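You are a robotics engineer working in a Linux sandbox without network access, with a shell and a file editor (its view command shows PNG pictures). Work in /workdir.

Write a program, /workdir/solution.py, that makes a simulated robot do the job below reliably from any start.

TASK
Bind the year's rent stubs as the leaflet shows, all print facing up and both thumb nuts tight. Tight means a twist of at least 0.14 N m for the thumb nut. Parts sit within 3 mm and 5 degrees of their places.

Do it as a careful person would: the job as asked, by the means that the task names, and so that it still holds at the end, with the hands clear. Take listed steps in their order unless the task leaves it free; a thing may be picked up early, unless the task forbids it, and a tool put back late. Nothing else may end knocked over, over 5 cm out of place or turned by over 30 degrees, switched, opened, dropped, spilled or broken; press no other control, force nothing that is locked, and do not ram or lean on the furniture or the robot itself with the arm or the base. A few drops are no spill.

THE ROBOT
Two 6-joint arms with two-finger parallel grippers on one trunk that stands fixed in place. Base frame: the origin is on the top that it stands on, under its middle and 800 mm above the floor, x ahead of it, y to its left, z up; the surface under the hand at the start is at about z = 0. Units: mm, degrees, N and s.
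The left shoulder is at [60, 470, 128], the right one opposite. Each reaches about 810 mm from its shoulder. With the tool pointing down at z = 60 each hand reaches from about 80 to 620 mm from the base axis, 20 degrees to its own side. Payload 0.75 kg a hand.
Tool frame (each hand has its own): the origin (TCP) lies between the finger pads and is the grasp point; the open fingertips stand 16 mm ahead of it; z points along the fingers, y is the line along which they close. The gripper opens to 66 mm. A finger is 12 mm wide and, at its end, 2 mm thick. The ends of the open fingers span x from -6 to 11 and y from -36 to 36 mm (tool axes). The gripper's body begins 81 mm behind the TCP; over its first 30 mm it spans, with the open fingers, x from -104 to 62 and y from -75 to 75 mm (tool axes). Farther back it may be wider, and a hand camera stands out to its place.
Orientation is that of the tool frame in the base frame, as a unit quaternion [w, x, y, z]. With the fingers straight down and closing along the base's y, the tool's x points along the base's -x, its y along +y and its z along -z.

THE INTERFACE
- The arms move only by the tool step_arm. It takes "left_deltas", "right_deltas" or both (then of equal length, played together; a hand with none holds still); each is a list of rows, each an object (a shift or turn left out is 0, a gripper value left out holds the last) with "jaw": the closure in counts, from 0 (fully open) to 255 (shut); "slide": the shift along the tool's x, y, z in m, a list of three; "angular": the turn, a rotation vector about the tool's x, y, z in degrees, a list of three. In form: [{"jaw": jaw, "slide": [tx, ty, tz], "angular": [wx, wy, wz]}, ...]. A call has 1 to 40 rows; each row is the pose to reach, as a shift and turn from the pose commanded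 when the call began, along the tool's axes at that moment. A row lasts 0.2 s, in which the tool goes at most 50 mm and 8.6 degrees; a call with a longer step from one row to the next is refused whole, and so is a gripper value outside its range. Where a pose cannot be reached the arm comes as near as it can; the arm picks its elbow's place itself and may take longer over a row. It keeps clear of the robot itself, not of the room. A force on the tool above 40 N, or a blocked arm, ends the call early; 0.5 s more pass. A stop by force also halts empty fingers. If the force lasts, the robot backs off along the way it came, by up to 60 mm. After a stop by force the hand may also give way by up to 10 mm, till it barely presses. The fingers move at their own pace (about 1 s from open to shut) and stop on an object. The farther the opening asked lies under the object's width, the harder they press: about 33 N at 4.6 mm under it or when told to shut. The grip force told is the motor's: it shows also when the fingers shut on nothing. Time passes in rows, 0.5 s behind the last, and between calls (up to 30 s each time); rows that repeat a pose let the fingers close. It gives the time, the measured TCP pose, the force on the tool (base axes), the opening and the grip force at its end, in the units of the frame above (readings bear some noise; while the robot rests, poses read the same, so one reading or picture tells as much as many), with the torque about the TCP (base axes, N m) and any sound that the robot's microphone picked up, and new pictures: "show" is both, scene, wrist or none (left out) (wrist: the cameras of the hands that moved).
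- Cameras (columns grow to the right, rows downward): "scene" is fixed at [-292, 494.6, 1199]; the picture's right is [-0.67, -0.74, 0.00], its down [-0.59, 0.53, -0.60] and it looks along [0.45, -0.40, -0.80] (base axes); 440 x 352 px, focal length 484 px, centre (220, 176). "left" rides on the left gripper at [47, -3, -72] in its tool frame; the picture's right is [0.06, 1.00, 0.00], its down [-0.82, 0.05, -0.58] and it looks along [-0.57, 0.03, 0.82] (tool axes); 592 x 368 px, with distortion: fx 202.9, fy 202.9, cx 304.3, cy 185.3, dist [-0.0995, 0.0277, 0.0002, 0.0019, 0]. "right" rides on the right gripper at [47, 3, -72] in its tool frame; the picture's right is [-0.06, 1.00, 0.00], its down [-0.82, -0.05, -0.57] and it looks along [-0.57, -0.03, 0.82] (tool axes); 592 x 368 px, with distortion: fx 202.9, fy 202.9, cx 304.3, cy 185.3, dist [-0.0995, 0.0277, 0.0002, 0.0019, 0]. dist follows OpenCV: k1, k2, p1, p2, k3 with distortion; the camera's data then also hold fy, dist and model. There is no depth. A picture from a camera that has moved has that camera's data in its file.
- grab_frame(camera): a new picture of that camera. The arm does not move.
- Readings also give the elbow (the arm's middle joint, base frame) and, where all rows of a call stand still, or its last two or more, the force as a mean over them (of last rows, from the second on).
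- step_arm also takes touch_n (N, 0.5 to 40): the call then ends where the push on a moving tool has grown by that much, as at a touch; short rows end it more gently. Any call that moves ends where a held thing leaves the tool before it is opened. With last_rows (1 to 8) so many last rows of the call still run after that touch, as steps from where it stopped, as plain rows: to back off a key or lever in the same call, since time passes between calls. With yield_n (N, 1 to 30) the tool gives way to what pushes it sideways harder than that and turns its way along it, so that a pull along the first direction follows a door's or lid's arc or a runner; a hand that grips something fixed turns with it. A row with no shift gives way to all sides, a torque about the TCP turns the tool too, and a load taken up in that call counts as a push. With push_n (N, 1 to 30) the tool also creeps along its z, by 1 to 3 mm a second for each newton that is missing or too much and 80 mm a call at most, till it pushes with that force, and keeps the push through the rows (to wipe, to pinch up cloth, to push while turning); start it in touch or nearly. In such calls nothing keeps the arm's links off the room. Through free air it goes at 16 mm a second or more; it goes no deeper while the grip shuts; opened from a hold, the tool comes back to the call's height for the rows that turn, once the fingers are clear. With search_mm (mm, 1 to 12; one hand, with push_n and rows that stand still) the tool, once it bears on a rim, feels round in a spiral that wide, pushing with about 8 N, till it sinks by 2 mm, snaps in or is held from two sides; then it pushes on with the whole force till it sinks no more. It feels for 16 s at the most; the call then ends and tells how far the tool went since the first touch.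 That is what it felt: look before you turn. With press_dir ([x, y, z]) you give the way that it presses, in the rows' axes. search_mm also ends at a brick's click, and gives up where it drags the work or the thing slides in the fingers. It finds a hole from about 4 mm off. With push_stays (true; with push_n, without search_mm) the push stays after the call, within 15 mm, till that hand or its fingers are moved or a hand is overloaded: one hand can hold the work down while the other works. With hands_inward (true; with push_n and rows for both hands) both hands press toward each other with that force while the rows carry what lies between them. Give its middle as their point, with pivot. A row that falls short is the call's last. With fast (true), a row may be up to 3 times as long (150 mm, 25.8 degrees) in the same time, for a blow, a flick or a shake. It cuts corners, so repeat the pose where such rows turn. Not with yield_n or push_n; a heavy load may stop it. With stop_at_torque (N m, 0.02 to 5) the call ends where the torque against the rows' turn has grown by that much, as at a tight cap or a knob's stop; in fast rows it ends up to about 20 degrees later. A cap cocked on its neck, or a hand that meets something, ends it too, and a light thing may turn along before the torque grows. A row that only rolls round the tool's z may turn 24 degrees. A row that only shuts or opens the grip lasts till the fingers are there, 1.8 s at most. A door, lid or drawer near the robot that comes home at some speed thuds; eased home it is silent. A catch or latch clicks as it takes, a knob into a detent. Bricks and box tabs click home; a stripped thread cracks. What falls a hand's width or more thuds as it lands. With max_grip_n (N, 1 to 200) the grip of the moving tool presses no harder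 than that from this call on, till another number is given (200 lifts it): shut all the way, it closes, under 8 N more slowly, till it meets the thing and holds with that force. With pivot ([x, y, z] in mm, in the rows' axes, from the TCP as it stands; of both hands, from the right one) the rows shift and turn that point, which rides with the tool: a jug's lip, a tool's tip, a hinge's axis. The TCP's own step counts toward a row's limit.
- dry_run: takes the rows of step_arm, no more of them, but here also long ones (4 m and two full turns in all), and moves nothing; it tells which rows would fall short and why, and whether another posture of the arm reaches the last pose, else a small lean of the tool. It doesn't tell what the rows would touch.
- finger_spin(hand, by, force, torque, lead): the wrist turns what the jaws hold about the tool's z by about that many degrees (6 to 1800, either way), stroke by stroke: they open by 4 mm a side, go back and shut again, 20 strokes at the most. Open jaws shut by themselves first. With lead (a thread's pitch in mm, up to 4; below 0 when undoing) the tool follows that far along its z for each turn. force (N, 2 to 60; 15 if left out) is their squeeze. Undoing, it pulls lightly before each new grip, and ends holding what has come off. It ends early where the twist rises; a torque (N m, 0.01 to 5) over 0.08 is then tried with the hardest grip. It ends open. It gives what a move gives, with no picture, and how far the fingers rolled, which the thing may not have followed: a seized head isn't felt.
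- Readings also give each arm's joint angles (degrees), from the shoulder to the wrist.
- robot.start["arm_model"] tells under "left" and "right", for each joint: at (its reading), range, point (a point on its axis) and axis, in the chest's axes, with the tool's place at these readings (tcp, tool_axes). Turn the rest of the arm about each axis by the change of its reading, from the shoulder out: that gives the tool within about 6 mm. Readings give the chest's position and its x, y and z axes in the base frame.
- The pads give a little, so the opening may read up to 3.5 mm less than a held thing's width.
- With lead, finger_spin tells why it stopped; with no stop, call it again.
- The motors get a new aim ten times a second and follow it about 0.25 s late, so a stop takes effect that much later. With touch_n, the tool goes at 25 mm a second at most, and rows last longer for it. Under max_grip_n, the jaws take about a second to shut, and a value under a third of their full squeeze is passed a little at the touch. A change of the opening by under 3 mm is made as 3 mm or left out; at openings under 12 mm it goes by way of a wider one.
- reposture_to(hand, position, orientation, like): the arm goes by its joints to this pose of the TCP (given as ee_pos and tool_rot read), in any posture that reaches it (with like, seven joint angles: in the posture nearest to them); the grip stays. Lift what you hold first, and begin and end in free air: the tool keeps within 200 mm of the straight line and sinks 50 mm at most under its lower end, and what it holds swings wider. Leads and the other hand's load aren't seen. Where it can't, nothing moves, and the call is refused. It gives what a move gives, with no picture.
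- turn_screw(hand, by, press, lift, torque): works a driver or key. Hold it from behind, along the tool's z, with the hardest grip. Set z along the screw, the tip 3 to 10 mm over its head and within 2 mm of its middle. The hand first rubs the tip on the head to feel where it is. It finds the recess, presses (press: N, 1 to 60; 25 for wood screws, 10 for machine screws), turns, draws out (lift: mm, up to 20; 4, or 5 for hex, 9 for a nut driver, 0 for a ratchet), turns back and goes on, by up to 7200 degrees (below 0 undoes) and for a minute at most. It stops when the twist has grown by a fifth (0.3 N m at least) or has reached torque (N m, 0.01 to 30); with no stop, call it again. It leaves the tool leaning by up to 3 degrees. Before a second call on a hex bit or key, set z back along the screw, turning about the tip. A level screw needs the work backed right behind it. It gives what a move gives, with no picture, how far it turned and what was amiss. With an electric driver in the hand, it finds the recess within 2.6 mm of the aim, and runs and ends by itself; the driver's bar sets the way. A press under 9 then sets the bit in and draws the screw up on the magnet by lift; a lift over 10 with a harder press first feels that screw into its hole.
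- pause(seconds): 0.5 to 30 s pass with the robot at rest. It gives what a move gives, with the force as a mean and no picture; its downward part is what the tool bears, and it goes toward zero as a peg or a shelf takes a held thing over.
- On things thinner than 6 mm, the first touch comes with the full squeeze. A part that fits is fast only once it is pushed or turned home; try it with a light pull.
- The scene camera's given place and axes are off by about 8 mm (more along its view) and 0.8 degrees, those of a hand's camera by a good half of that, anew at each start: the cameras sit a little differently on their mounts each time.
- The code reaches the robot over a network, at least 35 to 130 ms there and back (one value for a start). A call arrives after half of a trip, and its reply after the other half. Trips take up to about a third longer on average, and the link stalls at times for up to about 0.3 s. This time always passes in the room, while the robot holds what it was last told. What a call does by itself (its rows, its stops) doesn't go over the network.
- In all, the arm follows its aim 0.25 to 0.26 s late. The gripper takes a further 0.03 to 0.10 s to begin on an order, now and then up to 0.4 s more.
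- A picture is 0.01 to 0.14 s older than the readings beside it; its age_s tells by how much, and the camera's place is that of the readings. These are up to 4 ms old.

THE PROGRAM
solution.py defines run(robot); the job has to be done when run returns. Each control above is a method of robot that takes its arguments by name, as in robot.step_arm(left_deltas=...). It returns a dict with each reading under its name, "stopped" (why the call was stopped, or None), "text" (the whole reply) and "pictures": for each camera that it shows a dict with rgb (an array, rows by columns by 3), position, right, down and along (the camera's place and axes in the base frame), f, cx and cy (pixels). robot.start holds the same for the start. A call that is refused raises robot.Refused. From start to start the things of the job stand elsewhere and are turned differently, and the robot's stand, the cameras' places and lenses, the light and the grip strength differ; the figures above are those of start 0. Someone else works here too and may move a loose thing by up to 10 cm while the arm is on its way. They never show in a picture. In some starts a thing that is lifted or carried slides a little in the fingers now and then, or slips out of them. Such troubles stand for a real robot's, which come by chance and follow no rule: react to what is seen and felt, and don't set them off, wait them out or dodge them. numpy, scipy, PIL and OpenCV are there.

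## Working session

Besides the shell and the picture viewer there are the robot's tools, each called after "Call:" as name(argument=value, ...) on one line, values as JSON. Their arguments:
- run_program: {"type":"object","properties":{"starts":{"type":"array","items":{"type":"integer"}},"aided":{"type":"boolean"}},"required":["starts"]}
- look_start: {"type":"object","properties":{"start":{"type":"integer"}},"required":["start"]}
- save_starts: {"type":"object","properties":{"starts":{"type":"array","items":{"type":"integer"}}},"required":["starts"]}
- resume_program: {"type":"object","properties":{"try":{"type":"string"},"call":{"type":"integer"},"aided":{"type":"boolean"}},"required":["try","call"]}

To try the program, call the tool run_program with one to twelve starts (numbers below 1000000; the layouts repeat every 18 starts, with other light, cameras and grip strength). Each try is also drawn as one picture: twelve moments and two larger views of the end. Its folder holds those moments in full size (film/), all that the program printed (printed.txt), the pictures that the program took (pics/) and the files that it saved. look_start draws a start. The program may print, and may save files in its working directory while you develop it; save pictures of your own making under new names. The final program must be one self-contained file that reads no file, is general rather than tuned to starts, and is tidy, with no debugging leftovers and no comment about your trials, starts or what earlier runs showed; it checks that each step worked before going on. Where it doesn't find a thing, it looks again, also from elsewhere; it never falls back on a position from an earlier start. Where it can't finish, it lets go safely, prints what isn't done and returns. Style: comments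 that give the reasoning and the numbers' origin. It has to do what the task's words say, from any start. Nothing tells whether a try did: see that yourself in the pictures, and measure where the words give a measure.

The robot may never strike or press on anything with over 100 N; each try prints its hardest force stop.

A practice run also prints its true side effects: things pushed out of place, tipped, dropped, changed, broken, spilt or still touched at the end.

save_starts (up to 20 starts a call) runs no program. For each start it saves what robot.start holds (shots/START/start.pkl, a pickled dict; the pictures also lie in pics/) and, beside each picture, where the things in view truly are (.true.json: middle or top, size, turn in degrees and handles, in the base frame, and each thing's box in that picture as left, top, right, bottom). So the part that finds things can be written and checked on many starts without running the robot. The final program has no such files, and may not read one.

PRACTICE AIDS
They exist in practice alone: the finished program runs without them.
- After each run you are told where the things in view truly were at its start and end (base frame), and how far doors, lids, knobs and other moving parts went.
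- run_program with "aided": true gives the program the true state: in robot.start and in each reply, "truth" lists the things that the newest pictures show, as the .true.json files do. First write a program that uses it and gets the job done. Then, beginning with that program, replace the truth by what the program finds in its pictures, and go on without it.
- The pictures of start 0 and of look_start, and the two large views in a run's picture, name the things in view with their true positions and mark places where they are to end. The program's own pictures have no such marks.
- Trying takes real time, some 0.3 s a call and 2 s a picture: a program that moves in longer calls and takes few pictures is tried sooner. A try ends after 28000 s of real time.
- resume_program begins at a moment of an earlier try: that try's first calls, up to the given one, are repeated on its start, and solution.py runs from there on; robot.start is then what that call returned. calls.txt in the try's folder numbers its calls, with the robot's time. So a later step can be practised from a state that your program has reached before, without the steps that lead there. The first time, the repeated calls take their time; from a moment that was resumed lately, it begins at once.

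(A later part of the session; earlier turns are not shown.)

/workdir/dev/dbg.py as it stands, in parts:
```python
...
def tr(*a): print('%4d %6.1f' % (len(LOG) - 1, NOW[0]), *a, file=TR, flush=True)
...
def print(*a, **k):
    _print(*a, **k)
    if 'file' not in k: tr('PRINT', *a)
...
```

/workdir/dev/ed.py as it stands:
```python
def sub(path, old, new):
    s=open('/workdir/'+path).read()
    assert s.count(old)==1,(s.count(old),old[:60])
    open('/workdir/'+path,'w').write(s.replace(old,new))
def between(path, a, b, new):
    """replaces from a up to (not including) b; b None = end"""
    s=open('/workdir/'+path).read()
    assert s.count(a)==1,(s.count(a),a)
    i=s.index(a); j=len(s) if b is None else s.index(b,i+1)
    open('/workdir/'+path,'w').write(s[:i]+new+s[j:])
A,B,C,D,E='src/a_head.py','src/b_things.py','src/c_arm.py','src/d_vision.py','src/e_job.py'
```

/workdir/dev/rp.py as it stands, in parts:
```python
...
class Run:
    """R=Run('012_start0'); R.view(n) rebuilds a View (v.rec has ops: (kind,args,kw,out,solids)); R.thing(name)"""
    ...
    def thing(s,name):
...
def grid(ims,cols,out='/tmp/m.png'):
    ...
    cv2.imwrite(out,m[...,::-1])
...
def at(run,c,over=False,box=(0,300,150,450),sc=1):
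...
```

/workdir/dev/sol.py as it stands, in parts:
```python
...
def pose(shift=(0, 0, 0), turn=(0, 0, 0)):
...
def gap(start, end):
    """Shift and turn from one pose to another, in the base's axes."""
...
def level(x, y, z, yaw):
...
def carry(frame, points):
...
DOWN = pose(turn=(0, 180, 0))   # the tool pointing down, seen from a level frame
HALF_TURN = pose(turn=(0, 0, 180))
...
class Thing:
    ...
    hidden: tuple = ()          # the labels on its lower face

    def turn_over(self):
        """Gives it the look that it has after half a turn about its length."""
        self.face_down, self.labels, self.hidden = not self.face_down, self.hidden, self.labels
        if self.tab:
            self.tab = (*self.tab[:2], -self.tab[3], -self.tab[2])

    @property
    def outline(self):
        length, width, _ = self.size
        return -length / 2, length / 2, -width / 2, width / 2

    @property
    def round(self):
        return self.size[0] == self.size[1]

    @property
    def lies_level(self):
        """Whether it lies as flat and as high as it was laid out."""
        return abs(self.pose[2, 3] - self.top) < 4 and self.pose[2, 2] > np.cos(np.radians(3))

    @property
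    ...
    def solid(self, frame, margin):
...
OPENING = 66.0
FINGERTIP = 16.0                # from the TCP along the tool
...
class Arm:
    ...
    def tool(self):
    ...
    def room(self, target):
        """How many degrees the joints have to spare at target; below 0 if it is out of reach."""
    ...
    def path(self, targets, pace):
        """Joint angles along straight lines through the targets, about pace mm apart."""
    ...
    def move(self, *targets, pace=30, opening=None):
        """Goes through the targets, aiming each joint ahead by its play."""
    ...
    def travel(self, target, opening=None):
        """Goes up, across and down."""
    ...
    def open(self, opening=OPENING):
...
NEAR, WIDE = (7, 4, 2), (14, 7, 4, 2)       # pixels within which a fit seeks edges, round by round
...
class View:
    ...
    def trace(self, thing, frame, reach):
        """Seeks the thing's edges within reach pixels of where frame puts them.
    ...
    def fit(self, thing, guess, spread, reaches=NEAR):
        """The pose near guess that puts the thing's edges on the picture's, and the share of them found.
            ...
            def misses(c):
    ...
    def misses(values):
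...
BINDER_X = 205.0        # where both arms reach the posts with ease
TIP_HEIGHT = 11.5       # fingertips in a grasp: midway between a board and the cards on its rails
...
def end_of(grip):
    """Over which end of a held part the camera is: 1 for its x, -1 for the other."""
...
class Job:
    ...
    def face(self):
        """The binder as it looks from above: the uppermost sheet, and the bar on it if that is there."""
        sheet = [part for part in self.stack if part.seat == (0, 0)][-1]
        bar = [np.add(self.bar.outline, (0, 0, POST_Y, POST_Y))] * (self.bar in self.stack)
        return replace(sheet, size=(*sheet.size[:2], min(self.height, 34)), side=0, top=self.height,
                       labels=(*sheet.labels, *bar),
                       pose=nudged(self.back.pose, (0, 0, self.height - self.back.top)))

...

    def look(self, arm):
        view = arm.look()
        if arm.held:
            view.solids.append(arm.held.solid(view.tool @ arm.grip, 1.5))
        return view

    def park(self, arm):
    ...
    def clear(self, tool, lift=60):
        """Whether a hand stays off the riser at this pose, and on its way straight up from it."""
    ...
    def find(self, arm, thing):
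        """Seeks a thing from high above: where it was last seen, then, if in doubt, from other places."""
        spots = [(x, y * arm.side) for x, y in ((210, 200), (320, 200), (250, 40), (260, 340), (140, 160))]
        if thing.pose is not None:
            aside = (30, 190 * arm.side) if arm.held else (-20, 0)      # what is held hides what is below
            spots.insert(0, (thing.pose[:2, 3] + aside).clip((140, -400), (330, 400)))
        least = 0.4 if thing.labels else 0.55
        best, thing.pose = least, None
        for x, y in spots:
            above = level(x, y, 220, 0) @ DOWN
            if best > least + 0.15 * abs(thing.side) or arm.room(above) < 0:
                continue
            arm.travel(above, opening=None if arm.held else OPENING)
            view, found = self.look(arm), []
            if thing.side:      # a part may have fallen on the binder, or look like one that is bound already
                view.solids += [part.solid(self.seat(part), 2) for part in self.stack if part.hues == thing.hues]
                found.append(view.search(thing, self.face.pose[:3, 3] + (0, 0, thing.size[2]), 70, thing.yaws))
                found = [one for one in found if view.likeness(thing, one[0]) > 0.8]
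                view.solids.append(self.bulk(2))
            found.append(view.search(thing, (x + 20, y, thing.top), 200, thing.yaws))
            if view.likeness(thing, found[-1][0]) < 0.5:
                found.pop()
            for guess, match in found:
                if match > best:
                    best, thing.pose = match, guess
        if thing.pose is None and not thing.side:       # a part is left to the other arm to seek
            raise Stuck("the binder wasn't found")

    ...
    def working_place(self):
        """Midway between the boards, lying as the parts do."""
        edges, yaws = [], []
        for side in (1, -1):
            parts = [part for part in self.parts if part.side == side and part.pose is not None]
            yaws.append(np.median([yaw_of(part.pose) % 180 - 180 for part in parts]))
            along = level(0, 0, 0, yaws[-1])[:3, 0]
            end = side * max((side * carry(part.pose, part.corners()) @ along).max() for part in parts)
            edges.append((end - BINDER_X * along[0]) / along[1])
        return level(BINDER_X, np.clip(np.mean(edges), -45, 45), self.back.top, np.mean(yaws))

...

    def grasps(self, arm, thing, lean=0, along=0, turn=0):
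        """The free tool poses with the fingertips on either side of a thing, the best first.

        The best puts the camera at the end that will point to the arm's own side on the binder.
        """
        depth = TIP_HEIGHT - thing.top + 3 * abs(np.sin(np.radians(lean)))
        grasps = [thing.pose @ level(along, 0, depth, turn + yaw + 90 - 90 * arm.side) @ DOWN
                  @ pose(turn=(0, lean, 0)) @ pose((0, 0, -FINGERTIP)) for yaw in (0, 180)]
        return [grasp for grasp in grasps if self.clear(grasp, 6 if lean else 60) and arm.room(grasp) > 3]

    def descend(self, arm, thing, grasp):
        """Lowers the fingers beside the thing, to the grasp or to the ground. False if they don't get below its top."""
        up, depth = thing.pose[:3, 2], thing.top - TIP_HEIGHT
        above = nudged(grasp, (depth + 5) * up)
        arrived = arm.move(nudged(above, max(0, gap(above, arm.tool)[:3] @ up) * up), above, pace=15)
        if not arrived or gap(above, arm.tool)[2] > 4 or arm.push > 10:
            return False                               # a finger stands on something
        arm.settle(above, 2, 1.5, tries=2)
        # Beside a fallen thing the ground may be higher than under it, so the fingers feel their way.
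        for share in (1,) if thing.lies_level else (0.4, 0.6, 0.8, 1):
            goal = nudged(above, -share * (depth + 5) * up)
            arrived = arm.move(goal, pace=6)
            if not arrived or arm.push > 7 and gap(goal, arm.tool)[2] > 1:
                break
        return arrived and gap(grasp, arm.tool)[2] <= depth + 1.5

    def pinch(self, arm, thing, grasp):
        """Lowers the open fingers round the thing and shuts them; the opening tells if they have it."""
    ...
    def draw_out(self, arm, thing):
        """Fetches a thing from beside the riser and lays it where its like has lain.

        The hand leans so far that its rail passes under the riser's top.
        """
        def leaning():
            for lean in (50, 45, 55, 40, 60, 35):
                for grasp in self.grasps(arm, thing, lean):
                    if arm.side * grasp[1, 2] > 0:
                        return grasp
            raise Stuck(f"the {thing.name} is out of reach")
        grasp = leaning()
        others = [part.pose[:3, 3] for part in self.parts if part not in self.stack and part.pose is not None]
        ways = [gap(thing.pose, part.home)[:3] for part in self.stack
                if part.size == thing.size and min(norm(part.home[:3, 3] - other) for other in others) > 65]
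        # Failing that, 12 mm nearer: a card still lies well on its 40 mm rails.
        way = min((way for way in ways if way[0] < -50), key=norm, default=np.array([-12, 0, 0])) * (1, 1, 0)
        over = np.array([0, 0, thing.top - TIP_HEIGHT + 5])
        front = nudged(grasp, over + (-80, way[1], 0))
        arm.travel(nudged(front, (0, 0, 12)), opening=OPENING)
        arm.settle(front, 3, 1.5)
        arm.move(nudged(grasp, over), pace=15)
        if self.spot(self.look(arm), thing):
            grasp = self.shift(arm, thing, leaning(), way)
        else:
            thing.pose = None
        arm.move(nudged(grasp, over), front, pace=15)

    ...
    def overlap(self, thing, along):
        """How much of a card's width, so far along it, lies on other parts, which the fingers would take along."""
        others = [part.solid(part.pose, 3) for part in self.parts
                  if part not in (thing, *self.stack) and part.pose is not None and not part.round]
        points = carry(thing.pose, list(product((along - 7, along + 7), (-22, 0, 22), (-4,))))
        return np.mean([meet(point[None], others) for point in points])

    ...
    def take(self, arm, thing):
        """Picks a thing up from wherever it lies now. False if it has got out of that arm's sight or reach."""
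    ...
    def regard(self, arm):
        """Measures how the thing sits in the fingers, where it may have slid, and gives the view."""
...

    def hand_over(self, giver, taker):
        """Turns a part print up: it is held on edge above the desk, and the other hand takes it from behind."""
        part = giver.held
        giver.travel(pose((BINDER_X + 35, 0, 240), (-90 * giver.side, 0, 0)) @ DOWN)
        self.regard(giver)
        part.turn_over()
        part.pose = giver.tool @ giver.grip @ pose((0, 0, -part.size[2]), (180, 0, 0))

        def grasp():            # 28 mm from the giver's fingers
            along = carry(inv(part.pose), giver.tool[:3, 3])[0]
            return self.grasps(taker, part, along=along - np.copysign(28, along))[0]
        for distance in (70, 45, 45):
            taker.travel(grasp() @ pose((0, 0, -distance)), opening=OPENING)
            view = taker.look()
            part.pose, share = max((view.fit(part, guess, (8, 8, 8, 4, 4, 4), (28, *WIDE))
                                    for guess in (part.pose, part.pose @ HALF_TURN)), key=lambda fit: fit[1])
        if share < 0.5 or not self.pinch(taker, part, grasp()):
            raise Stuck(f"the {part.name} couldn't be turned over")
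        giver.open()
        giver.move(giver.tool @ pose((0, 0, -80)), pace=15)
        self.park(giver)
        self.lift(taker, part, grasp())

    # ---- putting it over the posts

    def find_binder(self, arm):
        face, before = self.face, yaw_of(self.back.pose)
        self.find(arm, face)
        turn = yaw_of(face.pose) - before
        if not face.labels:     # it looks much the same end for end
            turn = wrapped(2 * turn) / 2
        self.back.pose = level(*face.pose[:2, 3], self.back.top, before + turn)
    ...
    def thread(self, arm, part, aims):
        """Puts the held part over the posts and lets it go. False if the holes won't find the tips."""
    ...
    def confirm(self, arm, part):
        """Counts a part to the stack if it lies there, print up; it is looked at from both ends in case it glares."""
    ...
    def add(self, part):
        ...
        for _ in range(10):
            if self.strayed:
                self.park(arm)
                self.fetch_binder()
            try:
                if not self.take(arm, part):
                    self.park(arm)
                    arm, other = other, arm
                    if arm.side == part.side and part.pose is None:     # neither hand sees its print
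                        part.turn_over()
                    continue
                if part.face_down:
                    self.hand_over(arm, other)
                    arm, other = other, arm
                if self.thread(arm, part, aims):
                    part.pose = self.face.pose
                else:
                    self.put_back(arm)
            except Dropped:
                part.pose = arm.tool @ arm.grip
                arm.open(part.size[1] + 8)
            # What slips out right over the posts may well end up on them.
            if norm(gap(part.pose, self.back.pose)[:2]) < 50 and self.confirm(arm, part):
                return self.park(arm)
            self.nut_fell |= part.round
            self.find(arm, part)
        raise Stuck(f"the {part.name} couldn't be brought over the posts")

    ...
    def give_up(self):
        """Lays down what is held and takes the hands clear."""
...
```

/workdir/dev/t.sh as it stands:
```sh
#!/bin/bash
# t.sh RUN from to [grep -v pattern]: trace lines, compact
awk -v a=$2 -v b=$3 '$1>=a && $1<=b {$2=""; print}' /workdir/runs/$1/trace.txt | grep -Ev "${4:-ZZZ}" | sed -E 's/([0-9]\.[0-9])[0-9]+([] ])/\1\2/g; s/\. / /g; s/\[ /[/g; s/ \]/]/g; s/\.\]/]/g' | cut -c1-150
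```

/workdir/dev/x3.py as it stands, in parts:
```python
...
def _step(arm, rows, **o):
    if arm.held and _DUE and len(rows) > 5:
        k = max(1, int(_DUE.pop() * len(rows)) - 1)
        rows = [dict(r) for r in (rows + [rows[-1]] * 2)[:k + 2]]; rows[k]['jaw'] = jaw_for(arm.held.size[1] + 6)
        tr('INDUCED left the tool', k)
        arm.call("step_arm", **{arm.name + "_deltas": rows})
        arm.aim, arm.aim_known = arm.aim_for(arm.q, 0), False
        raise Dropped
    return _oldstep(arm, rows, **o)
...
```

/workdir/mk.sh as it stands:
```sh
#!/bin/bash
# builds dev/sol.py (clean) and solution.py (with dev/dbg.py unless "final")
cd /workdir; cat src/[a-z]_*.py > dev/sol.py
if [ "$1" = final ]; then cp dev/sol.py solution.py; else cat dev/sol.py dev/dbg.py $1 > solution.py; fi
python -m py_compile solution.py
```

Call:
resume_program(try="046_start67", call=92)

```text
start 67: the program ran to its end; ended at 358 s after 101 calls; force stops 0; side effects: none; picture: runs/047_start67/film.png
truly, at the start (base frame, mm): binder back middle [251.0, -20.0, 37.0], turned -76.0 degrees; stub block middle [296.0, 315.0, 14.0], turned -82.0 degrees; divider middle [371.0, -332.0, 16.0], turned -86.0 degrees; stub block middle [233.0, 169.0, 14.0], turned -82.0 degrees; divider middle [279.0, -202.0, 16.0], turned -86.0 degrees; stub block middle [316.0, 181.0, 14.0], turned -82.0 degrees; divider middle [361.0, -196.0, 16.0], turned -86.0 degrees; stub block middle [214.0, 303.0, 14.0], turned -82.0 degrees; divider middle [288.0, -338.0, 16.0], turned -86.0 degrees; binder cover middle [196.0, -203.0, 17.0], turned -86.0 degrees; clamp bar middle [132.0, 291.0, 17.0], turned -82.0 degrees; thumb nut middle [163.0, 210.0, 15.0], turned 135.0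 degrees; thumb nut middle [154.0, 138.0, 15.0], turned -82.0 degrees; binder leaflet middle [569.0, 57.0, 268.0], turned -89.0 degrees; divider board middle [283.0, -267.0, 8.0], turned -86.0 degrees; leaflet riser middle [551.0, 57.0, 68.0], turned -89.0 degrees
truly, at the end (base frame, mm): binder back middle [198.0, -20.0, 37.0], turned -85.0 degrees; stub block middle [198.0, -19.0, 12.0], turned -85.0 degrees; divider middle [371.0, -332.0, 16.0], turned -86.0 degrees; stub block middle [233.0, 169.0, 14.0], turned -82.0 degrees; divider middle [279.0, -202.0, 16.0], turned -86.0 degrees; stub block middle [316.0, 181.0, 14.0], turned -82.0 degrees; divider middle [361.0, -196.0, 16.0], turned -86.0 degrees; stub block middle [214.0, 303.0, 14.0], turned -82.0 degrees; divider middle [288.0, -338.0, 16.0], turned -86.0 degrees; binder cover middle [196.0, -203.0, 17.0], turned -86.0 degrees; clamp bar middle [132.0, 291.0, 17.0], turned -82.0 degrees; thumb nut middle [163.0, 210.0, 15.0], turned 135.0 degrees; thumb nut middle [154.0, 138.0, 15.0], turned -82.0 degrees; stub board middle [224.0, 234.0, 8.0], turned -82.0 degrees; divider board middle [283.0, -267.0, 8.0], turned -86.0 degrees; punch waste drawer middle [425.0, 488.0, 12.0], slid to 0.0 (shut 0.0, open 120.0)
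truly, parts that move: punch lever turns from 0 (shut) to 60 (open) degrees: -0 at the start, -0 to -0 on the way, -0 at the end; postage label printer print button slides from 0 (shut) to 2 (open) mm: -0 at the start, -0 to -0 on the way, -0 at the end; punch waste drawer slides from 0 (shut) to 120 (open) mm: 0 at the start, 0 to 0 on the way, 0 at the end
Stopped: enough. Not done: pink divider, yellow stub block, yellow divider, green stub block, green divider, blue stub block, blue divider, cover, clamp bar, right thumb nut, left thumb nut, tightening the thumb nuts.
cpu 12
```

```bash
cd /workdir && c=$(grep TURNED runs/047_start67/trace.txt | head -1 | awk '{print $1}'); dev/t.sh 047_start67 $c 999 | cut -c1-125 | head -64; python dev/rp.py 047_start67 2 1 $(python - <<'E'
import sys; sys.path.insert(0,'dev')
from rp import *
R=Run('047_start67'); n=[k for k,x in enumerate(R.V) if 'hand_over' in x['by']]; print(*n,n[-1]+1,len(R.V)-1)
E
)
```

```text
42  move r [220 -300 180] err [0.3 -0.2 0.2 0.0 -0.1 0.0] F [2.7, 4.0, 1.8] w 66.0
42  TURNED pink stub block True
42  == take ['left', 'pink stub block']
42  == find ['left', 'pink stub block']
43  move l [210 200 220] err [-0.8 -0.2 -0.3 0.0 0.2 -0.2] F [-2.9, 5.5, -2.7] w 65.8
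44  v17 search pink stub block [155.8 -21.2 -84] match 0.76
44  v17 search pink stub block [154 0 -84] match 0.49
45  move l [155 -13 70] err [0.2 -0.1 1.5 -0.1 -0.1 -0.3] F [0.5, -0.5, 2.0] w 65.8
46  SPOT v18 pink stub block True [154.6 -23.2 15.8] yaw -84 tilt [0 9] share 0.61
46  CHOICE (array([0 , 0 , 8.5, -0 , -0 , -0]), array([-0., -0., 0]))
48  move l [151 -24 37] err [-0.6 -0.6 2.3 -0.2 -0.1 0.0] F [-0.8, -0.1, 3.6] w 61.7
49  move l [151 -24 37] err [-0.5 -0.3 0.8 -0.0 0.1 0.0] F [-0.6, -1.9, 1.7] w 61.7
50  move l [152 -23 32] err [-0.0 -0.8 1.6 -0.3 0.1 0.0] F [-0.4, -1.1, 3.1] w 61.7
51  move l [153 -23 29] err [-0.1 -0.2 1.0 -0.0 0.1 -0.0] F [0.8, 1.3, 0.9] w 61.7
52  move l [153 -23 27] err [-0.6 -0.5 1.4 -0.1 0.1 -0.0] F [0.2, -1.1, 2.8] w 61.7
53  move l [153 -23 24] err [0.1 -0.5 1.6 -0.1 -0.1 0.0] F [-0.8, -1.4, 2.9] w 61.7
54  shut 51.2 18.4
55  move l [153 -23 54] err [-0.2 0.7 -4.8 0.6 0.2 0.0] F [0.0, -1.7, -4.6] w 51.2
56  v19 fit pink stub block z 39.4 d [-0.0 0.5 -0.4 -0.4 -0.4 -0.0] share 0.64
56  == hand_over ['left', 'right']
57  move l [240 0 240] err [0.8 -0.3 0.1 0.3 -0.1 0.1] F [-1.4, -0.8, 2.4] w 51.2
58  v20 fit pink stub block z 239.3 d [-0.4 0.1 0.5 0.0 0.2 -0] share 0.93
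58  TURNED pink stub block False
60  move r [213 -100 239] err [0.5 1.7 -0.3 -0.2 -0.3 -0.1] F [-2.1, -3.4, -1.0] w 66.0
61  v21 fit pink stub block z 240.3 d [0.3 0.9 0.4 -0.3 -0.4 -0.2] share 0.92
61  v21 fit pink stub block z 229.0 d [23.8 10.2 -51.5 -20.7 -0.9 -0.5] share 0.42
62  move r [213 -75 240] err [-0.1 -1.1 -0.1 -0.2 -0.2 0.0] F [-2.9, -5.7, 0.0] w 66.0
63  v22 fit pink stub block z 240.2 d [-0.3 -0.1 0.3 -0.0 -0.1 -0.1] share 0.99
63  v22 fit pink stub block z 240.2 d [-0.1 0.0 0.5 0.5 -0.2 -0.0] share 0.57
64  move r [213 -75 240] err [0.2 0.3 0.2 -0.0 -0.3 0] F [0.2, -1.7, 1.4] w 66.0
65  v23 fit pink stub block z 240.1 d [0.0 -0.1 -0.0 -0.1 -0.0 0] share 1.00
65  v23 fit pink stub block z 240.1 d [-0.4 0.1 0.1 0.4 -0.3 0.1] share 0.57
67  move r [213 -42 240] err [0.5 0.3 -0.0 -0.1 -0.2 0.2] F [-2.3, -5.0, 0.6] w 62.0
68  move r [213 -37 240] err [0.8 -0.1 0.2 -0.1 -0.2 0.2] F [-1.5, -5.2, -0.5] w 62.0
69  move r [213 -35 240] err [0.8 -0.3 0.3 -0.1 -0.3 0.1] F [-2.3, -4.6, 0.5] w 62.0
70  move r [213 -32 240] err [1.4 -0.4 0.6 -0.1 -0.3 0.1] F [-1.7, -5.5, 0.5] w 62.0
71  move r [213 -30 240] err [0.5 -0.5 -0 -0.1 -0.3 0.2] F [-2.0, -5.2, 0.6] w 62.0
72  shut 51.2 19.3
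74  move l [242 80 240] err [0.1 -0.0 -0.7 0.1 -0.1 0.2] F [2.8, -5.9, -0.9] w 66.0
75  move l [220 300 180] err [1.2 -1 -0.7 -0.1 -0.0 0.0] F [-1.6, 2.0, -1.1] w 66.0
76  move r [247 -30 270] err [1.6 -0.1 -1.8 -0.3 -0.2 -0.3] F [-0.9, -0.3, -5.2] w 51.2
77  v24 fit pink stub block z 267.8 d [0.5 -0.4 -0.3 0.2 -0.0 0.0] share 0.99
77  == thread ['right', 'pink stub block', <itertools.cycle object at 0x7fcea8a73ac0>]
79  move r [150 -84 113] err [0.4 0.8 -0.7 -0.2 0.1 -0.1] F [-0.1, 1.2, 1.6] w 51.2
80  v25 fit pink stub block z 103.8 d [0.1 -0.0 0.1 -0.0 0.0 0.0] share 0.89
80  v25 posts [-0.8 0.5 0.4] [0.5 0.6]
81  move r [200 5 99] err [-1.4 0.3 -0.3 0.1 0.0 -0.1] F [0.2, 1.5, 1.8] w 51.2
82  move r [200 5 98] err [-0.7 0.0 -1.5 -0.2 -0.0 -0.1] F [-2.4, -6.0, -2.0] w 51.2
83  move r [200 5 90] err [0.4 -0.2 0.0 -0.1 -0.1 -0.1] F [-0.2, 1.7, 2.5] w 51.2
84  v26 fit pink stub block z 81.8 d [0.1 0.0 -0.2 -0.2 0.3 0.0] share 1.00
84  SUNK pink stub block 4.1
85  move r [200 5 77] err [0.3 0.2 5.8 0.4 -0.0 -0.0] F [-1.1, -2.5, 7.6] w 51.2
86  move r [200 5 87] err [0.0 0.8 0.9 0.1 -0.1 0.0] F [-1.4, -7.0, -2.8] w 51.2
87  move r [200 5 76] err [0.1 0.6 1.5 0.1 -0.1 0.0] F [-0.7, 1.6, 2.1] w 51.2
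88  move r [200 5 65] err [0.2 0.7 1.2 0.0 -0.1 0.0] F [0.2, 0.9, 1.9] w 51.2
89  move r [200 5 54] err [-0.2 0.1 1.3 0.0 -0.1 0.0] F [-0.4, 1.8, 3.0] w 51.2
90  move r [200 5 43] err [-0.0 0.7 1.6 0.0 -0.1 0.1] F [-1.0, 1.5, 2.9] w 51.2
91  move r [200 5 32] err [-0.3 0.2 1.1 -0.0 -0.0 0.1] F [-0.1, 1.6, 3.2] w 51.2
92  move r [200 5 27] err [-0.2 0.5 2.8 0 -0.0 0.1] F [0.0, 0.9, 4.1] w 51.2
94  move r [200 6 120] err [0.4 0.3 -4.1 -0.3 0.2 0.0] F [0.0, 0.5, -4.2] w 60.2
95  move r [217 -20 115] err [0.3 -1.2 -4.3 -0.4 0.2 -0.1] F [1.9, 6.1, 1.8] w 66.0
96  v27 fit pink stub block z 16.9 d [-0.5 0.4 -0.1 0.2 1.1 -0.1] share 0.96
96  INPLACE pink stub block 1
97  move r [220 -300 180] err [0.4 2.1 0.7 -0.0 -0.2 0.4] F [3.5, 4.5, 2.3] w 66.0
```

View /tmp/m.png

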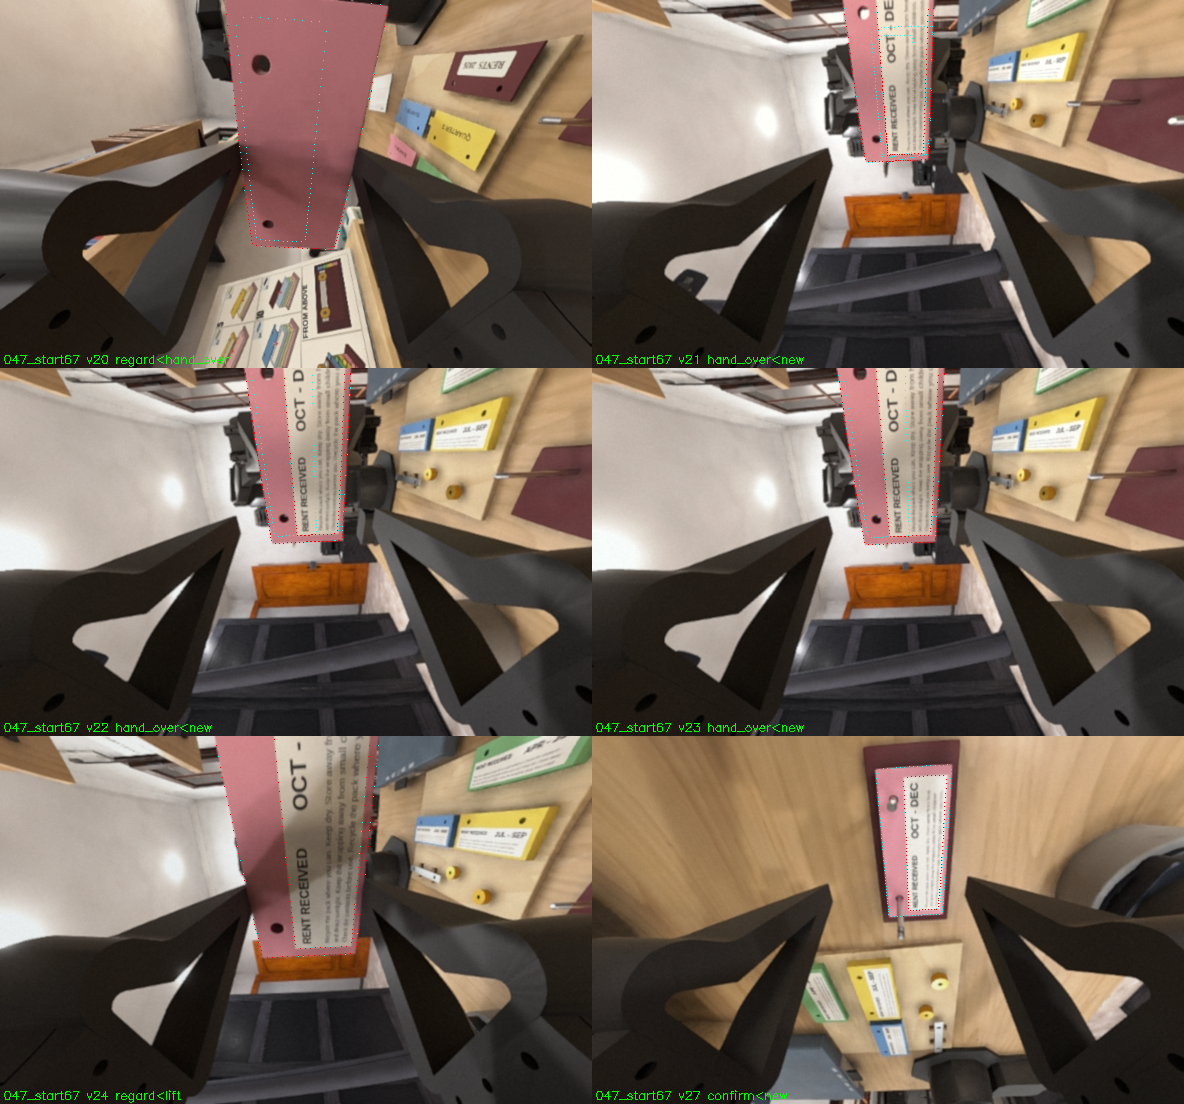

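```bash
cd /workdir && cat > /tmp/e.py <<'E'
import sys; sys.path.insert(0,'dev')
from ed import *
between(E,'    def hand_over','    # ---- putting it over','''    def hand_over(self, giver, taker):
        """Turns a part over: it is held on edge, and the other hand takes it from behind. True if that has it."""
        part = giver.held
        giver.travel(pose((BINDER_X + 35, 0, 240), (-90 * giver.side, 0, 0)) @ DOWN)
        self.regard(giver)
        rear = replace(part, pose=giver.tool @ giver.grip @ pose((0, 0, -part.size[2]), (180, 0, 0)))
        rear.turn_over()

        def grasp():    # 28 mm from the giver's fingers; if it may, toward the end that the camera is over
            along = carry(inv(rear.pose), giver.tool[:3, 3])[0]
            return self.grasp(taker, rear, along=along - np.copysign(28, along + 10 * taker.side))
        for distance in (70, 45):
            taker.travel(grasp() @ pose((0, 0, -distance)), opening=OPENING)
            view, guesses = taker.look(), [rear.pose, rear.pose @ HALF_TURN][:1 + part.symmetric]
            rear.pose, _ = max((view.fit(rear, guess, (4, 4, 4, 3, 3, 3), WIDE) for guess in guesses),
                               key=lambda fit: fit[1])
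        taken = self.pinch(taker, rear, grasp())
        if taken:
            part.turn_over()
            taker.held, taker.grip = part, inv(taker.tool) @ rear.pose
        idle = giver if taken else taker
        idle.open()
        idle.move(idle.tool @ pose((0, 0, -80)), pace=15)
        self.park(idle)
        return taken

''')
between(E,'    def grasps','    def descend','''    def grasp(self, arm, thing, lean=0, along=0, turn=0):
        """The tool with the fingertips on either side of a thing.

        Unless turned, the camera is at the end that will point to the arm's own side on the binder.
        """
        depth = TIP_HEIGHT - thing.top + 3 * abs(np.sin(np.radians(lean)))
        return (thing.pose @ level(along, 0, depth, turn + 90 - 90 * arm.side) @ DOWN
                @ pose(turn=(0, lean, 0)) @ pose((0, 0, -FINGERTIP)))

    def grasps(self, arm, thing, lean=0, along=0, turn=0):
        """Those that the arm can make, of that grasp and the same the other way round."""
        grasps = [self.grasp(arm, thing, lean, along, turn + yaw) for yaw in (0, 180)]
        return [grasp for grasp in grasps if self.clear(grasp, 6 if lean else 60) and arm.room(grasp) > 3]

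''')
sub(E,'''                    if arm.side == part.side and part.pose is None:     # neither hand sees its print
                        part.turn_over()
                    continue
                if part.face_down:
                    self.hand_over(arm, other)
                    arm, other = other, arm
                if self.thread(arm, part, aims):
''','''                    if part.sheet and part.pose is None and arm.side == part.side:
                        part.turn_over()        # neither hand sees it, so it may show its other face
                    continue
                if part.face_down and self.hand_over(arm, other):
                    arm, other = other, arm
                if not part.face_down and self.thread(arm, part, aims):
''')
sub(E,"            if norm(gap(part.pose, self.back.pose)[:2]) < 50 and self.confirm(arm, part):","            if norm(gap(part.pose, self.back.pose)[:2]) < 50 and not part.face_down and self.confirm(arm, part):")
sub(E,"[part for part in self.stack if part.seat == (0, 0)][-1]","[part for part in self.stack if part.sheet][-1]")
sub(B,'''    @property
    def lies_level''','''    @property
    def sheet(self):
        """Whether it covers the stack."""
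        return self.seat == (0, 0)

    @property
    def lies_level''')
sub(E,'''            if thing.side:      # a part may have fallen''','''            if thing.face_down:     # from behind, a stub block looks like its divider
                view.solids += [part.solid(part.pose, 4) for part in self.loose(thing) if part.colour == thing.colour]
            if thing.side:      # a part may have fallen''')
sub(E,'''    def look(self, arm):
        view = arm.look()
''','''    def loose(self, but=None):
        """The parts that are known to lie about."""
        return [part for part in self.parts if part not in (but, *self.stack) and part.pose is not None]

    def look(self, arm):
        view = arm.look()
''')
sub(E,'''        others = [part.solid(part.pose, 3) for part in self.parts
                  if part not in (thing, *self.stack) and part.pose is not None and not part.round]
''','''        others = [part.solid(part.pose, 3) for part in self.loose(thing) if not part.round]
''')
sub(E,"        others = [part.pose[:3, 3] for part in self.parts if part not in self.stack and part.pose is not None]\n","        others = [part.pose[:3, 3] for part in self.loose()]\n")
sub(E,"parts = [part for part in self.parts if part.side == side and part.pose is not None]","parts = [part for part in self.loose() if part.side == side]")
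E
python /tmp/e.py && cat > dev/x7.py <<'E'
# every sheet is first turned face down by a hand-over and dropped near the binder; the state is then forgotten
import random
_RNG = random.Random()
_oldadd = Job.add
def _add(job, part):
    if not part.sheet: return
    arm, other = job.arms[::part.side]
    try:
        job.take(arm, part)
        assert job.hand_over(arm, other)
        end = end_of(other.grip)
        other.travel(level(_RNG.uniform(130, 300), job.back.pose[1, 3] + _RNG.uniform(0, 100) * part.side, 115, _RNG.uniform(-120, -60) * other.side) @ DOWN)
        tr('INDUCED left the tool', part.name)
        part.pose = other.tool @ other.grip; other.open(); job.park(other); part.turn_over(); job.find(arm, part)
    except Dropped:
        for a in job.arms: a.open(); job.park(a)
    try: _oldadd(job, part)
    except Stuck as e:
        print('FAILED', e); job.give_up(); part.pose = None; job.misses.clear()
Job.add = _add
Job.tighten = lambda *a: None
E
./mk.sh dev/x7.py; awk 'length>120' src/*.py
```

```text
(no output)
```

Call:
run_program(starts=[64,67])

```text
start 64: the program ran to its end; ended at 2669 s after 1427 calls; force stops 0; side effects: none; picture: runs/048_start64/film.png
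truly, at the start (base frame, mm): binder back middle [333.0, -50.0, 37.0], turned -88.0 degrees; stub block middle [352.0, 281.0, 14.0], turned -83.0 degrees; divider middle [431.0, -364.0, 16.0], turned -84.0 degrees; stub block middle [285.0, 136.0, 14.0], turned -83.0 degrees; divider middle [335.0, -237.0, 16.0], turned -84.0 degrees; stub block middle [368.0, 146.0, 14.0], turned -83.0 degrees; divider middle [417.0, -229.0, 16.0], turned -84.0 degrees; stub block middle [269.0, 271.0, 14.0], turned -83.0 degrees; divider middle [348.0, -373.0, 16.0], turned -84.0 degrees; binder cover middle [252.0, -241.0, 17.0], turned -84.0 degrees; clamp bar middle [187.0, 261.0, 17.0], turned -83.0 degrees; thumb nut middle [225.0, 173.0, 15.0], turned -113.0 degrees; thumb nut middle [205.0, 107.0, 15.0], turned -83.0 degrees; divider board middle [341.0, -302.0, 8.0], turned -84.0 degrees; stub board middle [278.0, 202.0, 8.0], turned -83.0 degrees; binder leaflet middle [616.0, 19.0, 268.0], turned -85.0 degrees
truly, at the end (base frame, mm): binder back middle [200.0, -44.0, 37.0], turned -84.0 degrees; stub block middle [201.0, -43.0, 12.0], turned -84.0 degrees; divider middle [201.0, -49.0, 18.0], turned -84.0 degrees; stub block middle [200.0, -45.0, 24.0], turned -85.0 degrees; divider middle [201.0, -48.0, 30.0], turned -84.0 degrees; stub block middle [200.0, -44.0, 37.0], turned -84.0 degrees; divider middle [200.0, -50.0, 43.0], turned -84.0 degrees; stub block middle [148.0, 68.0, 26.0], turned -83.0 degrees; divider middle [201.0, -50.0, 45.0], turned -84.0 degrees; binder cover middle [200.0, -44.0, 47.0], turned -84.0 degrees; clamp bar middle [187.0, 261.0, 17.0], turned -83.0 degrees; thumb nut middle [219.0, 173.0, 15.0], turned -115.0 degrees; thumb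 nut middle [205.0, 107.0, 15.0], turned -83.0 degrees; stub board middle [278.0, 202.0, 8.0], turned -83.0 degrees; divider board middle [342.0, -302.0, 8.0], turned -85.0 degrees; punch waste drawer middle [486.0, 450.0, 12.0], slid to 0.0 (shut 0.0, open 120.0)
truly, parts that move: punch lever turns from 0 (shut) to 60 (open) degrees: -0 at the start, -0 to -0 on the way, -0 at the end; postage label printer print button slides from 0 (shut) to 2 (open) mm: -0 at the start, -0 to -0 on the way, -0 at the end; punch waste drawer slides from 0 (shut) to 120 (open) mm: 0 at the start, 0 to 0 on the way, 0 at the end
FAILED the blue stub block couldn't be picked up
The stubs are bound and both thumb nuts are tight.
cpu 174

start 67: the program ran to its end; ended at 1786 s after 944 calls; force stops 0; side effects: none; picture: runs/048_start67/film.png
truly, at the start (base frame, mm): binder back middle [251.0, -20.0, 37.0], turned -76.0 degrees; stub block middle [296.0, 315.0, 14.0], turned -82.0 degrees; divider middle [371.0, -332.0, 16.0], turned -86.0 degrees; stub block middle [233.0, 169.0, 14.0], turned -82.0 degrees; divider middle [279.0, -202.0, 16.0], turned -86.0 degrees; stub block middle [316.0, 181.0, 14.0], turned -82.0 degrees; divider middle [361.0, -196.0, 16.0], turned -86.0 degrees; stub block middle [214.0, 303.0, 14.0], turned -82.0 degrees; divider middle [288.0, -338.0, 16.0], turned -86.0 degrees; binder cover middle [196.0, -203.0, 17.0], turned -86.0 degrees; clamp bar middle [132.0, 291.0, 17.0], turned -82.0 degrees; thumb nut middle [163.0, 210.0, 15.0], turned 135.0 degrees; thumb nut middle [154.0, 138.0, 15.0], turned -82.0 degrees; binder leaflet middle [569.0, 57.0, 268.0], turned -89.0 degrees; divider board middle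 [283.0, -267.0, 8.0], turned -86.0 degrees; leaflet riser middle [551.0, 57.0, 68.0], turned -89.0 degrees
truly, at the end (base frame, mm): binder back middle [199.0, -21.0, 37.0], turned -86.0 degrees; stub block middle [200.0, -21.0, 12.0], turned -85.0 degrees; divider middle [199.0, -25.0, 18.0], turned -86.0 degrees; stub block middle [199.0, -20.0, 24.0], turned -86.0 degrees; divider middle [199.0, -25.0, 30.0], turned -86.0 degrees; stub block middle [200.0, -20.0, 37.0], turned -86.0 degrees; divider middle [199.0, -24.0, 43.0], turned -86.0 degrees; stub block middle [199.0, -22.0, 49.0], turned -86.0 degrees; divider middle [198.0, -16.0, 56.0], turned 95.0 degrees; binder cover middle [245.0, -97.0, 26.0], turned -95.0 degrees; clamp bar middle [132.0, 291.0, 17.0], turned -82.0 degrees; thumb nut middle [163.0, 210.0, 15.0], turned 135.0 degrees; thumb nut middle [154.0, 138.0, 15.0], turned -82.0 degrees; stub board middle [224.0, 234.0, 8.0], turned -82.0 degrees; divider board middle [285.0, -281.0, 8.0], turned -87.0 degrees; punch waste drawer middle [425.0, 488.0, 12.0], slid to 0.0 (shut 0.0, open 120.0)
truly, parts that move: punch lever turns from 0 (shut) to 60 (open) degrees: -0 at the start, -0 to -0 on the way, -0 at the end; postage label printer print button slides from 0 (shut) to 2 (open) mm: -0 at the start, -0 to -0 on the way, -0 at the end; punch waste drawer slides from 0 (shut) to 120 (open) mm: 0 at the start, 0 to 0 on the way, 0 at the end
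FAILED the cover couldn't be brought over the posts
The stubs are bound and both thumb nuts are tight.
cpu 91
```

```bash
cd /workdir && cat > dev/s.sh <<'E'
#!/bin/bash
# s.sh RUN [from to]: one-line story per part
awk -v a=${2:-0} -v b=${3:-99999} '$1<a||$1>b{next} /== add|INDUCED/{if($0~/INDUCED/)printf "\n@%s ",$1; else {s=$0; sub(/.*add/,"",s); printf "%s%s c%s: ",(last~/INDUCED/?"":"\n"),s,$1}; last=$0} /== find/{printf "f "} /TURNED/{printf "T%s ",substr($NF,1,1)=="T"?"dn":"up"} /== hand_over/{printf "HAND "} /== shift/{printf "sh "} /== push/{printf "push "} /== thread/{printf "thr%s ",$1} /== put_back/{printf "back "} /INPLACE/{printf "IN%s ",$NF} /CHOICE None/{printf "c0 "} /CHOICE \(/{printf "c "} /SPOT.*False/{printf "s0 "} /held thing left/{printf "DROP "} /passed its limit/{printf "FORCE "} /== fetch/{printf "fetch "} /== rub/{printf "rub "} /== sight_in/{printf "si "} /== draw_out/{printf "draw "} /== right_up/{printf "ru "} /FAILED/{printf "FAILED%s ",$1} /SUNK/{if($NF<0.7)printf "m "} /posts None/{printf "p0 "} END{print ""}' /workdir/runs/$1/trace.txt
E
chmod +x dev/s.sh; dev/s.sh 048_start64; dev/s.sh 048_start67
```

```text
fetch si si c sh c HAND Tdn Tdn 
@102 Tup f  ['pink stub block'] c116: f f Tdn f c HAND Tup Tup thr168 IN1 c HAND Tdn Tdn 
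@215 Tup f  ['pink divider'] c219: Tdn c sh c HAND Tup Tup thr260 IN1 c HAND Tdn Tdn 
@304 Tup f  ['yellow stub block'] c318: f f Tdn f c HAND Tup Tup thr380 DROP IN0 f f Tdn f c HAND Tup Tup thr446 IN1 c HAND Tdn Tdn 
@491 Tup f  ['yellow divider'] c495: Tdn c sh c HAND Tup Tup thr537 m m IN1 c HAND Tdn Tdn 
@601 Tup f  ['green stub block'] c615: f f Tdn f c HAND Tup Tup thr669 IN1 Tdn Tup c HAND Tdn Tdn 
@711 Tup f  ['green divider'] c715: Tdn c HAND DROP f c HAND Tup Tup thr771 IN1 c HAND Tdn Tdn 
@814 Tup f  ['blue stub block'] c828: s0 f s0 f s0 f s0 f s0 f s0 f s0 f s0 f s0 f s0 f s0 f s0 f s0 f s0 f s0 f s0 f s0 f s0 f s0 f s0 f FAILED1108 c HAND Tdn Tdn 
@1139 Tup f  ['blue divider'] c1143: Tdn c sh DROP c HAND Tup Tup thr1192 rub rub rub IN0 f Tdn Tup c thr1255 m m rub IN1 c HAND Tdn Tdn 
@1322 Tup f  ['cover'] c1336: f f Tdn f c sh c HAND Tup Tup thr1410 IN1 
fetch si si c sh c HAND Tdn Tdn 
@103 Tup f  ['pink stub block'] c107: c sh c thr129 IN1 c HAND Tdn Tdn 
@173 Tup f  ['pink divider'] c177: Tdn c HAND Tup Tup thr207 m IN1 c HAND Tdn Tdn 
@259 Tup f  ['yellow stub block'] c273: f f Tdn f c HAND Tup Tup thr326 IN1 c HAND Tdn Tdn 
@371 Tup f  ['yellow divider'] c375: Tdn c c si c HAND Tup Tup thr422 IN1 c HAND Tdn Tdn 
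@470 Tup f  ['green stub block'] c474: c c thr497 IN1 c HAND Tdn Tdn 
@543 Tup f  ['green divider'] c547: Tdn c HAND DROP f c HAND Tup Tup thr595 IN1 c HAND Tdn Tdn 
@637 Tup f  ['blue stub block'] c651: f f Tdn f c HAND Tup Tup thr711 IN1 c HAND Tdn Tdn 
@754 Tup f  ['blue divider'] c758: Tdn Tup Tdn Tup c thr771 IN1 c HAND Tdn Tdn 
@816 Tup f  ['cover'] c830: f f Tdn f f Tup f f Tdn f f Tup f f Tdn FAILED940 
```

```bash
cd /workdir && dev/t.sh 048_start64 826 834 move | head -14; echo; dev/t.sh 048_start64 715 745 "search" | cut -c1-140| head -30; echo; dev/t.sh 048_start67 754 790 move; dev/t.sh 048_start67 856 870 move; cat > /tmp/a.py <<'E'
import sys; sys.path.insert(0,'dev')
from rp import *
b=(0,330,150,450)
grid([at('048_start64',c,box=b) for c in (816,829,690,1192+12)]+[at('048_start67',c,box=b) for c in (761,783,858,864)],4)
E
python /tmp/a.py
```

```text
826  v209 search blue stub block [271.4 -55.6 138] match 0.12
826  v209 search blue stub block [402 338 -84] match 0.54
828  v210 search blue stub block [155.4 26.3 -72] match 0.34
828  v210 search blue stub block [160 38 102] match 0.40
828  == add ['blue stub block']
828  == take ['left', 'blue stub block']
830  SPOT v211 blue stub block False [402 338 19] yaw -84 tilt [0 0] share 0.00
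830  == find ['left', 'blue stub block']
832  v212 search blue stub block [271.4 -3.6 132] match 0.11
832  v212 search blue stub block [382 538 -84] match 0.46
834  v213 search blue stub block [165.4 26.3 96] match 0.25
834  v213 search blue stub block [406 328 -84] match 0.45

715  == add ['green divider']
715  == take ['right', 'green divider']
716  move r [115 -139 72] err [-1.3 0.0 0.4 0.0 -0.0 0.5] F [0.3, 0.7, 2.4] w 65.9
717  TURNED green divider True
717  SPOT v186 green divider True [120.1 -129.8 1.0] yaw -116 tilt [-0 -0] share 0.88
718  move r [117 -137 57] err [0.1 1.0 -0.3 -0 0.1 -0.1] F [-0.8, 1.1, 3.1] w 65.9
719  SPOT v187 green divider True [120.3 -129.8 0.7] yaw -116 tilt [-0 -0] share 1.00
719  CHOICE (array([-0 , -0 , 10.9, 0 , 0 , 180]), array([-0., -0., 0]))
721  move r [120 -130 22] err [-0.3 -1.0 -1.4 -0.2 0.0 -0.0] F [-0.3, -1.7, 2.1] w 62.0
722  move r [120 -130 18] err [-0.4 -0.3 -0.3 -0.2 0.0 -0.0] F [0.7, 0.2, 3.1] w 62.0
723  move r [120 -130 16] err [-0.2 0.2 0.0 -0.1 0.0 -0.0] F [0.7, -0.3, 2.9] w 62.0
724  move r [120 -130 14] err [-0.2 0.3 1.7 -0.1 0.0 -0.0] F [-1.0, -2.3, 7.7] w 62.0
725  move r [120 -130 13] err [-0.2 0.2 2 -0.1 0.0 -0.0] F [-0.4, -2.3, 7.4] w 62.0
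726  shut 51.5 9.7
727  move r [120 -130 42] err [-0.9 0.1 -0.5 -0.2 0.1 -0.1] F [0.1, 0.3, -4.9] w 51.4
728  v188 fit green divider z 26.6 d [0.1 0.2 0.2 -0.0 -0.4 1.2] share 0.99
728  == hand_over ['right', 'left']
729  TEXT step_arm stopped in row 10 (right hand): the held thing left the tool; the commanded pose is now the measured one
730  == find ['right', 'green divider']
731  move r [165 -80 167] err [-0.2 0.0 0.0 -0.0 0.1 0.0] F [-1.5, -0.3, -0.9] w 60.3
733  move r [144 -72 220] err [-0.2 -0.7 1.5 0.2 0.0 0.0] F [-0.5, -8.5, -3.5] w 65.9
734  == take ['right', 'green divider']
735  move r [139 -90 72] err [-0.7 0.0 0.5 0.1 0.0 0.1] F [0.1, 0.7, 3.7] w 65.9
736  SPOT v190 green divider True [140.8 -84.1 26.4] yaw -129 tilt [-17 16] share 0.93
737  move r [113 -92 75] err [-1.1 0.9 -0.2 -0.1 0.3 -0.1] F [1.0, 0.9, 3.3] w 65.9
738  SPOT v191 green divider True [140.6 -84.3 26.2] yaw -128 tilt [-17 15] share 0.88
738  CHOICE (array([38 , 0 , 10.9, 0 , -0 , 180]), array([-0., -0., 0]))
740  move r [110 -114 34] err [-1.8 -0.5 -0.4 0.0 0.2 -0.2] F [-0.7, 0.7, 2.8] w 62.0
741  move r [110 -114 34] err [-1.2 1.0 0.4 0.3 0.2 -0.1] F [-0.6, 2.2, -1.0] w 62.0
742  move r [111 -114 30] err [-0.9 -0.6 -0.8 0.1 0.3 0.0] F [-0.9, -0.4, 4.1] w 62.0

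754  INDUCED left the tool blue divider
756  TURNED blue divider False
756  == find ['right', 'blue divider']
758  v178 search blue divider [202.9 -21.9 96] match 0.37
758  v178 search blue divider [250.9 -129.2 78] match 0.80
758  == add ['blue divider']
758  == take ['right', 'blue divider']
760  TURNED blue divider True
760  TURNED blue divider False
760  SPOT v179 blue divider True [255.7 -126.2 12.4] yaw 73 tilt [-7 9] share 0.88
762  TURNED blue divider True
762  TURNED blue divider False
762  SPOT v180 blue divider True [255.7 -126.7 12.2] yaw 73 tilt [-7 7] share 0.89
762  CHOICE (array([-12 , 0 , 10.9, 0 , 0 , 180]), array([0., 0., 0]))
769  shut 51.4 12.1
771  v181 fit blue divider z 35.2 d [0.7 -0.3 -0.0 0.4 -0.4 -0.7] share 0.95
771  == thread ['right', 'blue divider', <itertools.cycle object at 0x7f8cf8737e00>]
774  v182 fit blue divider z 98.7 d [-0.2 -0.0 0.2 0.2 -0.2 0.0] share 0.88
774  v182 posts [-0.6 0.5 1.0] [0.4 0.6]
778  v183 fit blue divider z 72.8 d [0.3 0.0 -0.1 -0.2 0.3 -0.0] share 0.95
778  SUNK blue divider 3.6
780  v184 fit blue divider z 68.7 d [0.0 0.0 0.0 -0.0 0.0 -0.0] share 0.95
780  SUNK blue divider 7.9
786  v185 fit blue divider z 57.4 d [0.6 -0.2 1.0 0.0 0.0 -0.2] share 0.91
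786  INPLACE blue divider 1
787  == take ['right', 'cover']
789  SPOT v186 cover True [202.4 -218.4 18.5] yaw -85 tilt [0 0] share 0.99
856  v209 search cover [245.1 -91.4 -96] match 0.32
856  v209 search cover [242 -94 -96] match 0.51
858  v210 search cover [237.1 -91.4 -108] match 0.36
858  v210 search cover [248 -100 -78] match 0.46
860  v211 search cover [235.1 -91.4 -96] match 0.20
860  v211 search cover [360 -506 -84] match 0.27
862  v212 search cover [245.1 -39.4 -156] match 0.25
862  v212 search cover [194 -38 -84] match 0.33
863  == take ['left', 'cover']
863  == find ['left', 'cover']
865  v213 search cover [241.1 -63.4 -78] match 0.23
865  v213 search cover [196 2 -84] match 0.31
867  v214 search cover [241.1 -51.4 -96] match 0.22
867  v214 search cover [422 38 -84] match 0.27
869  v215 search cover [241.1 -85.4 -108] match 0.37
869  v215 search cover [246 -102 -84] match 0.44
```

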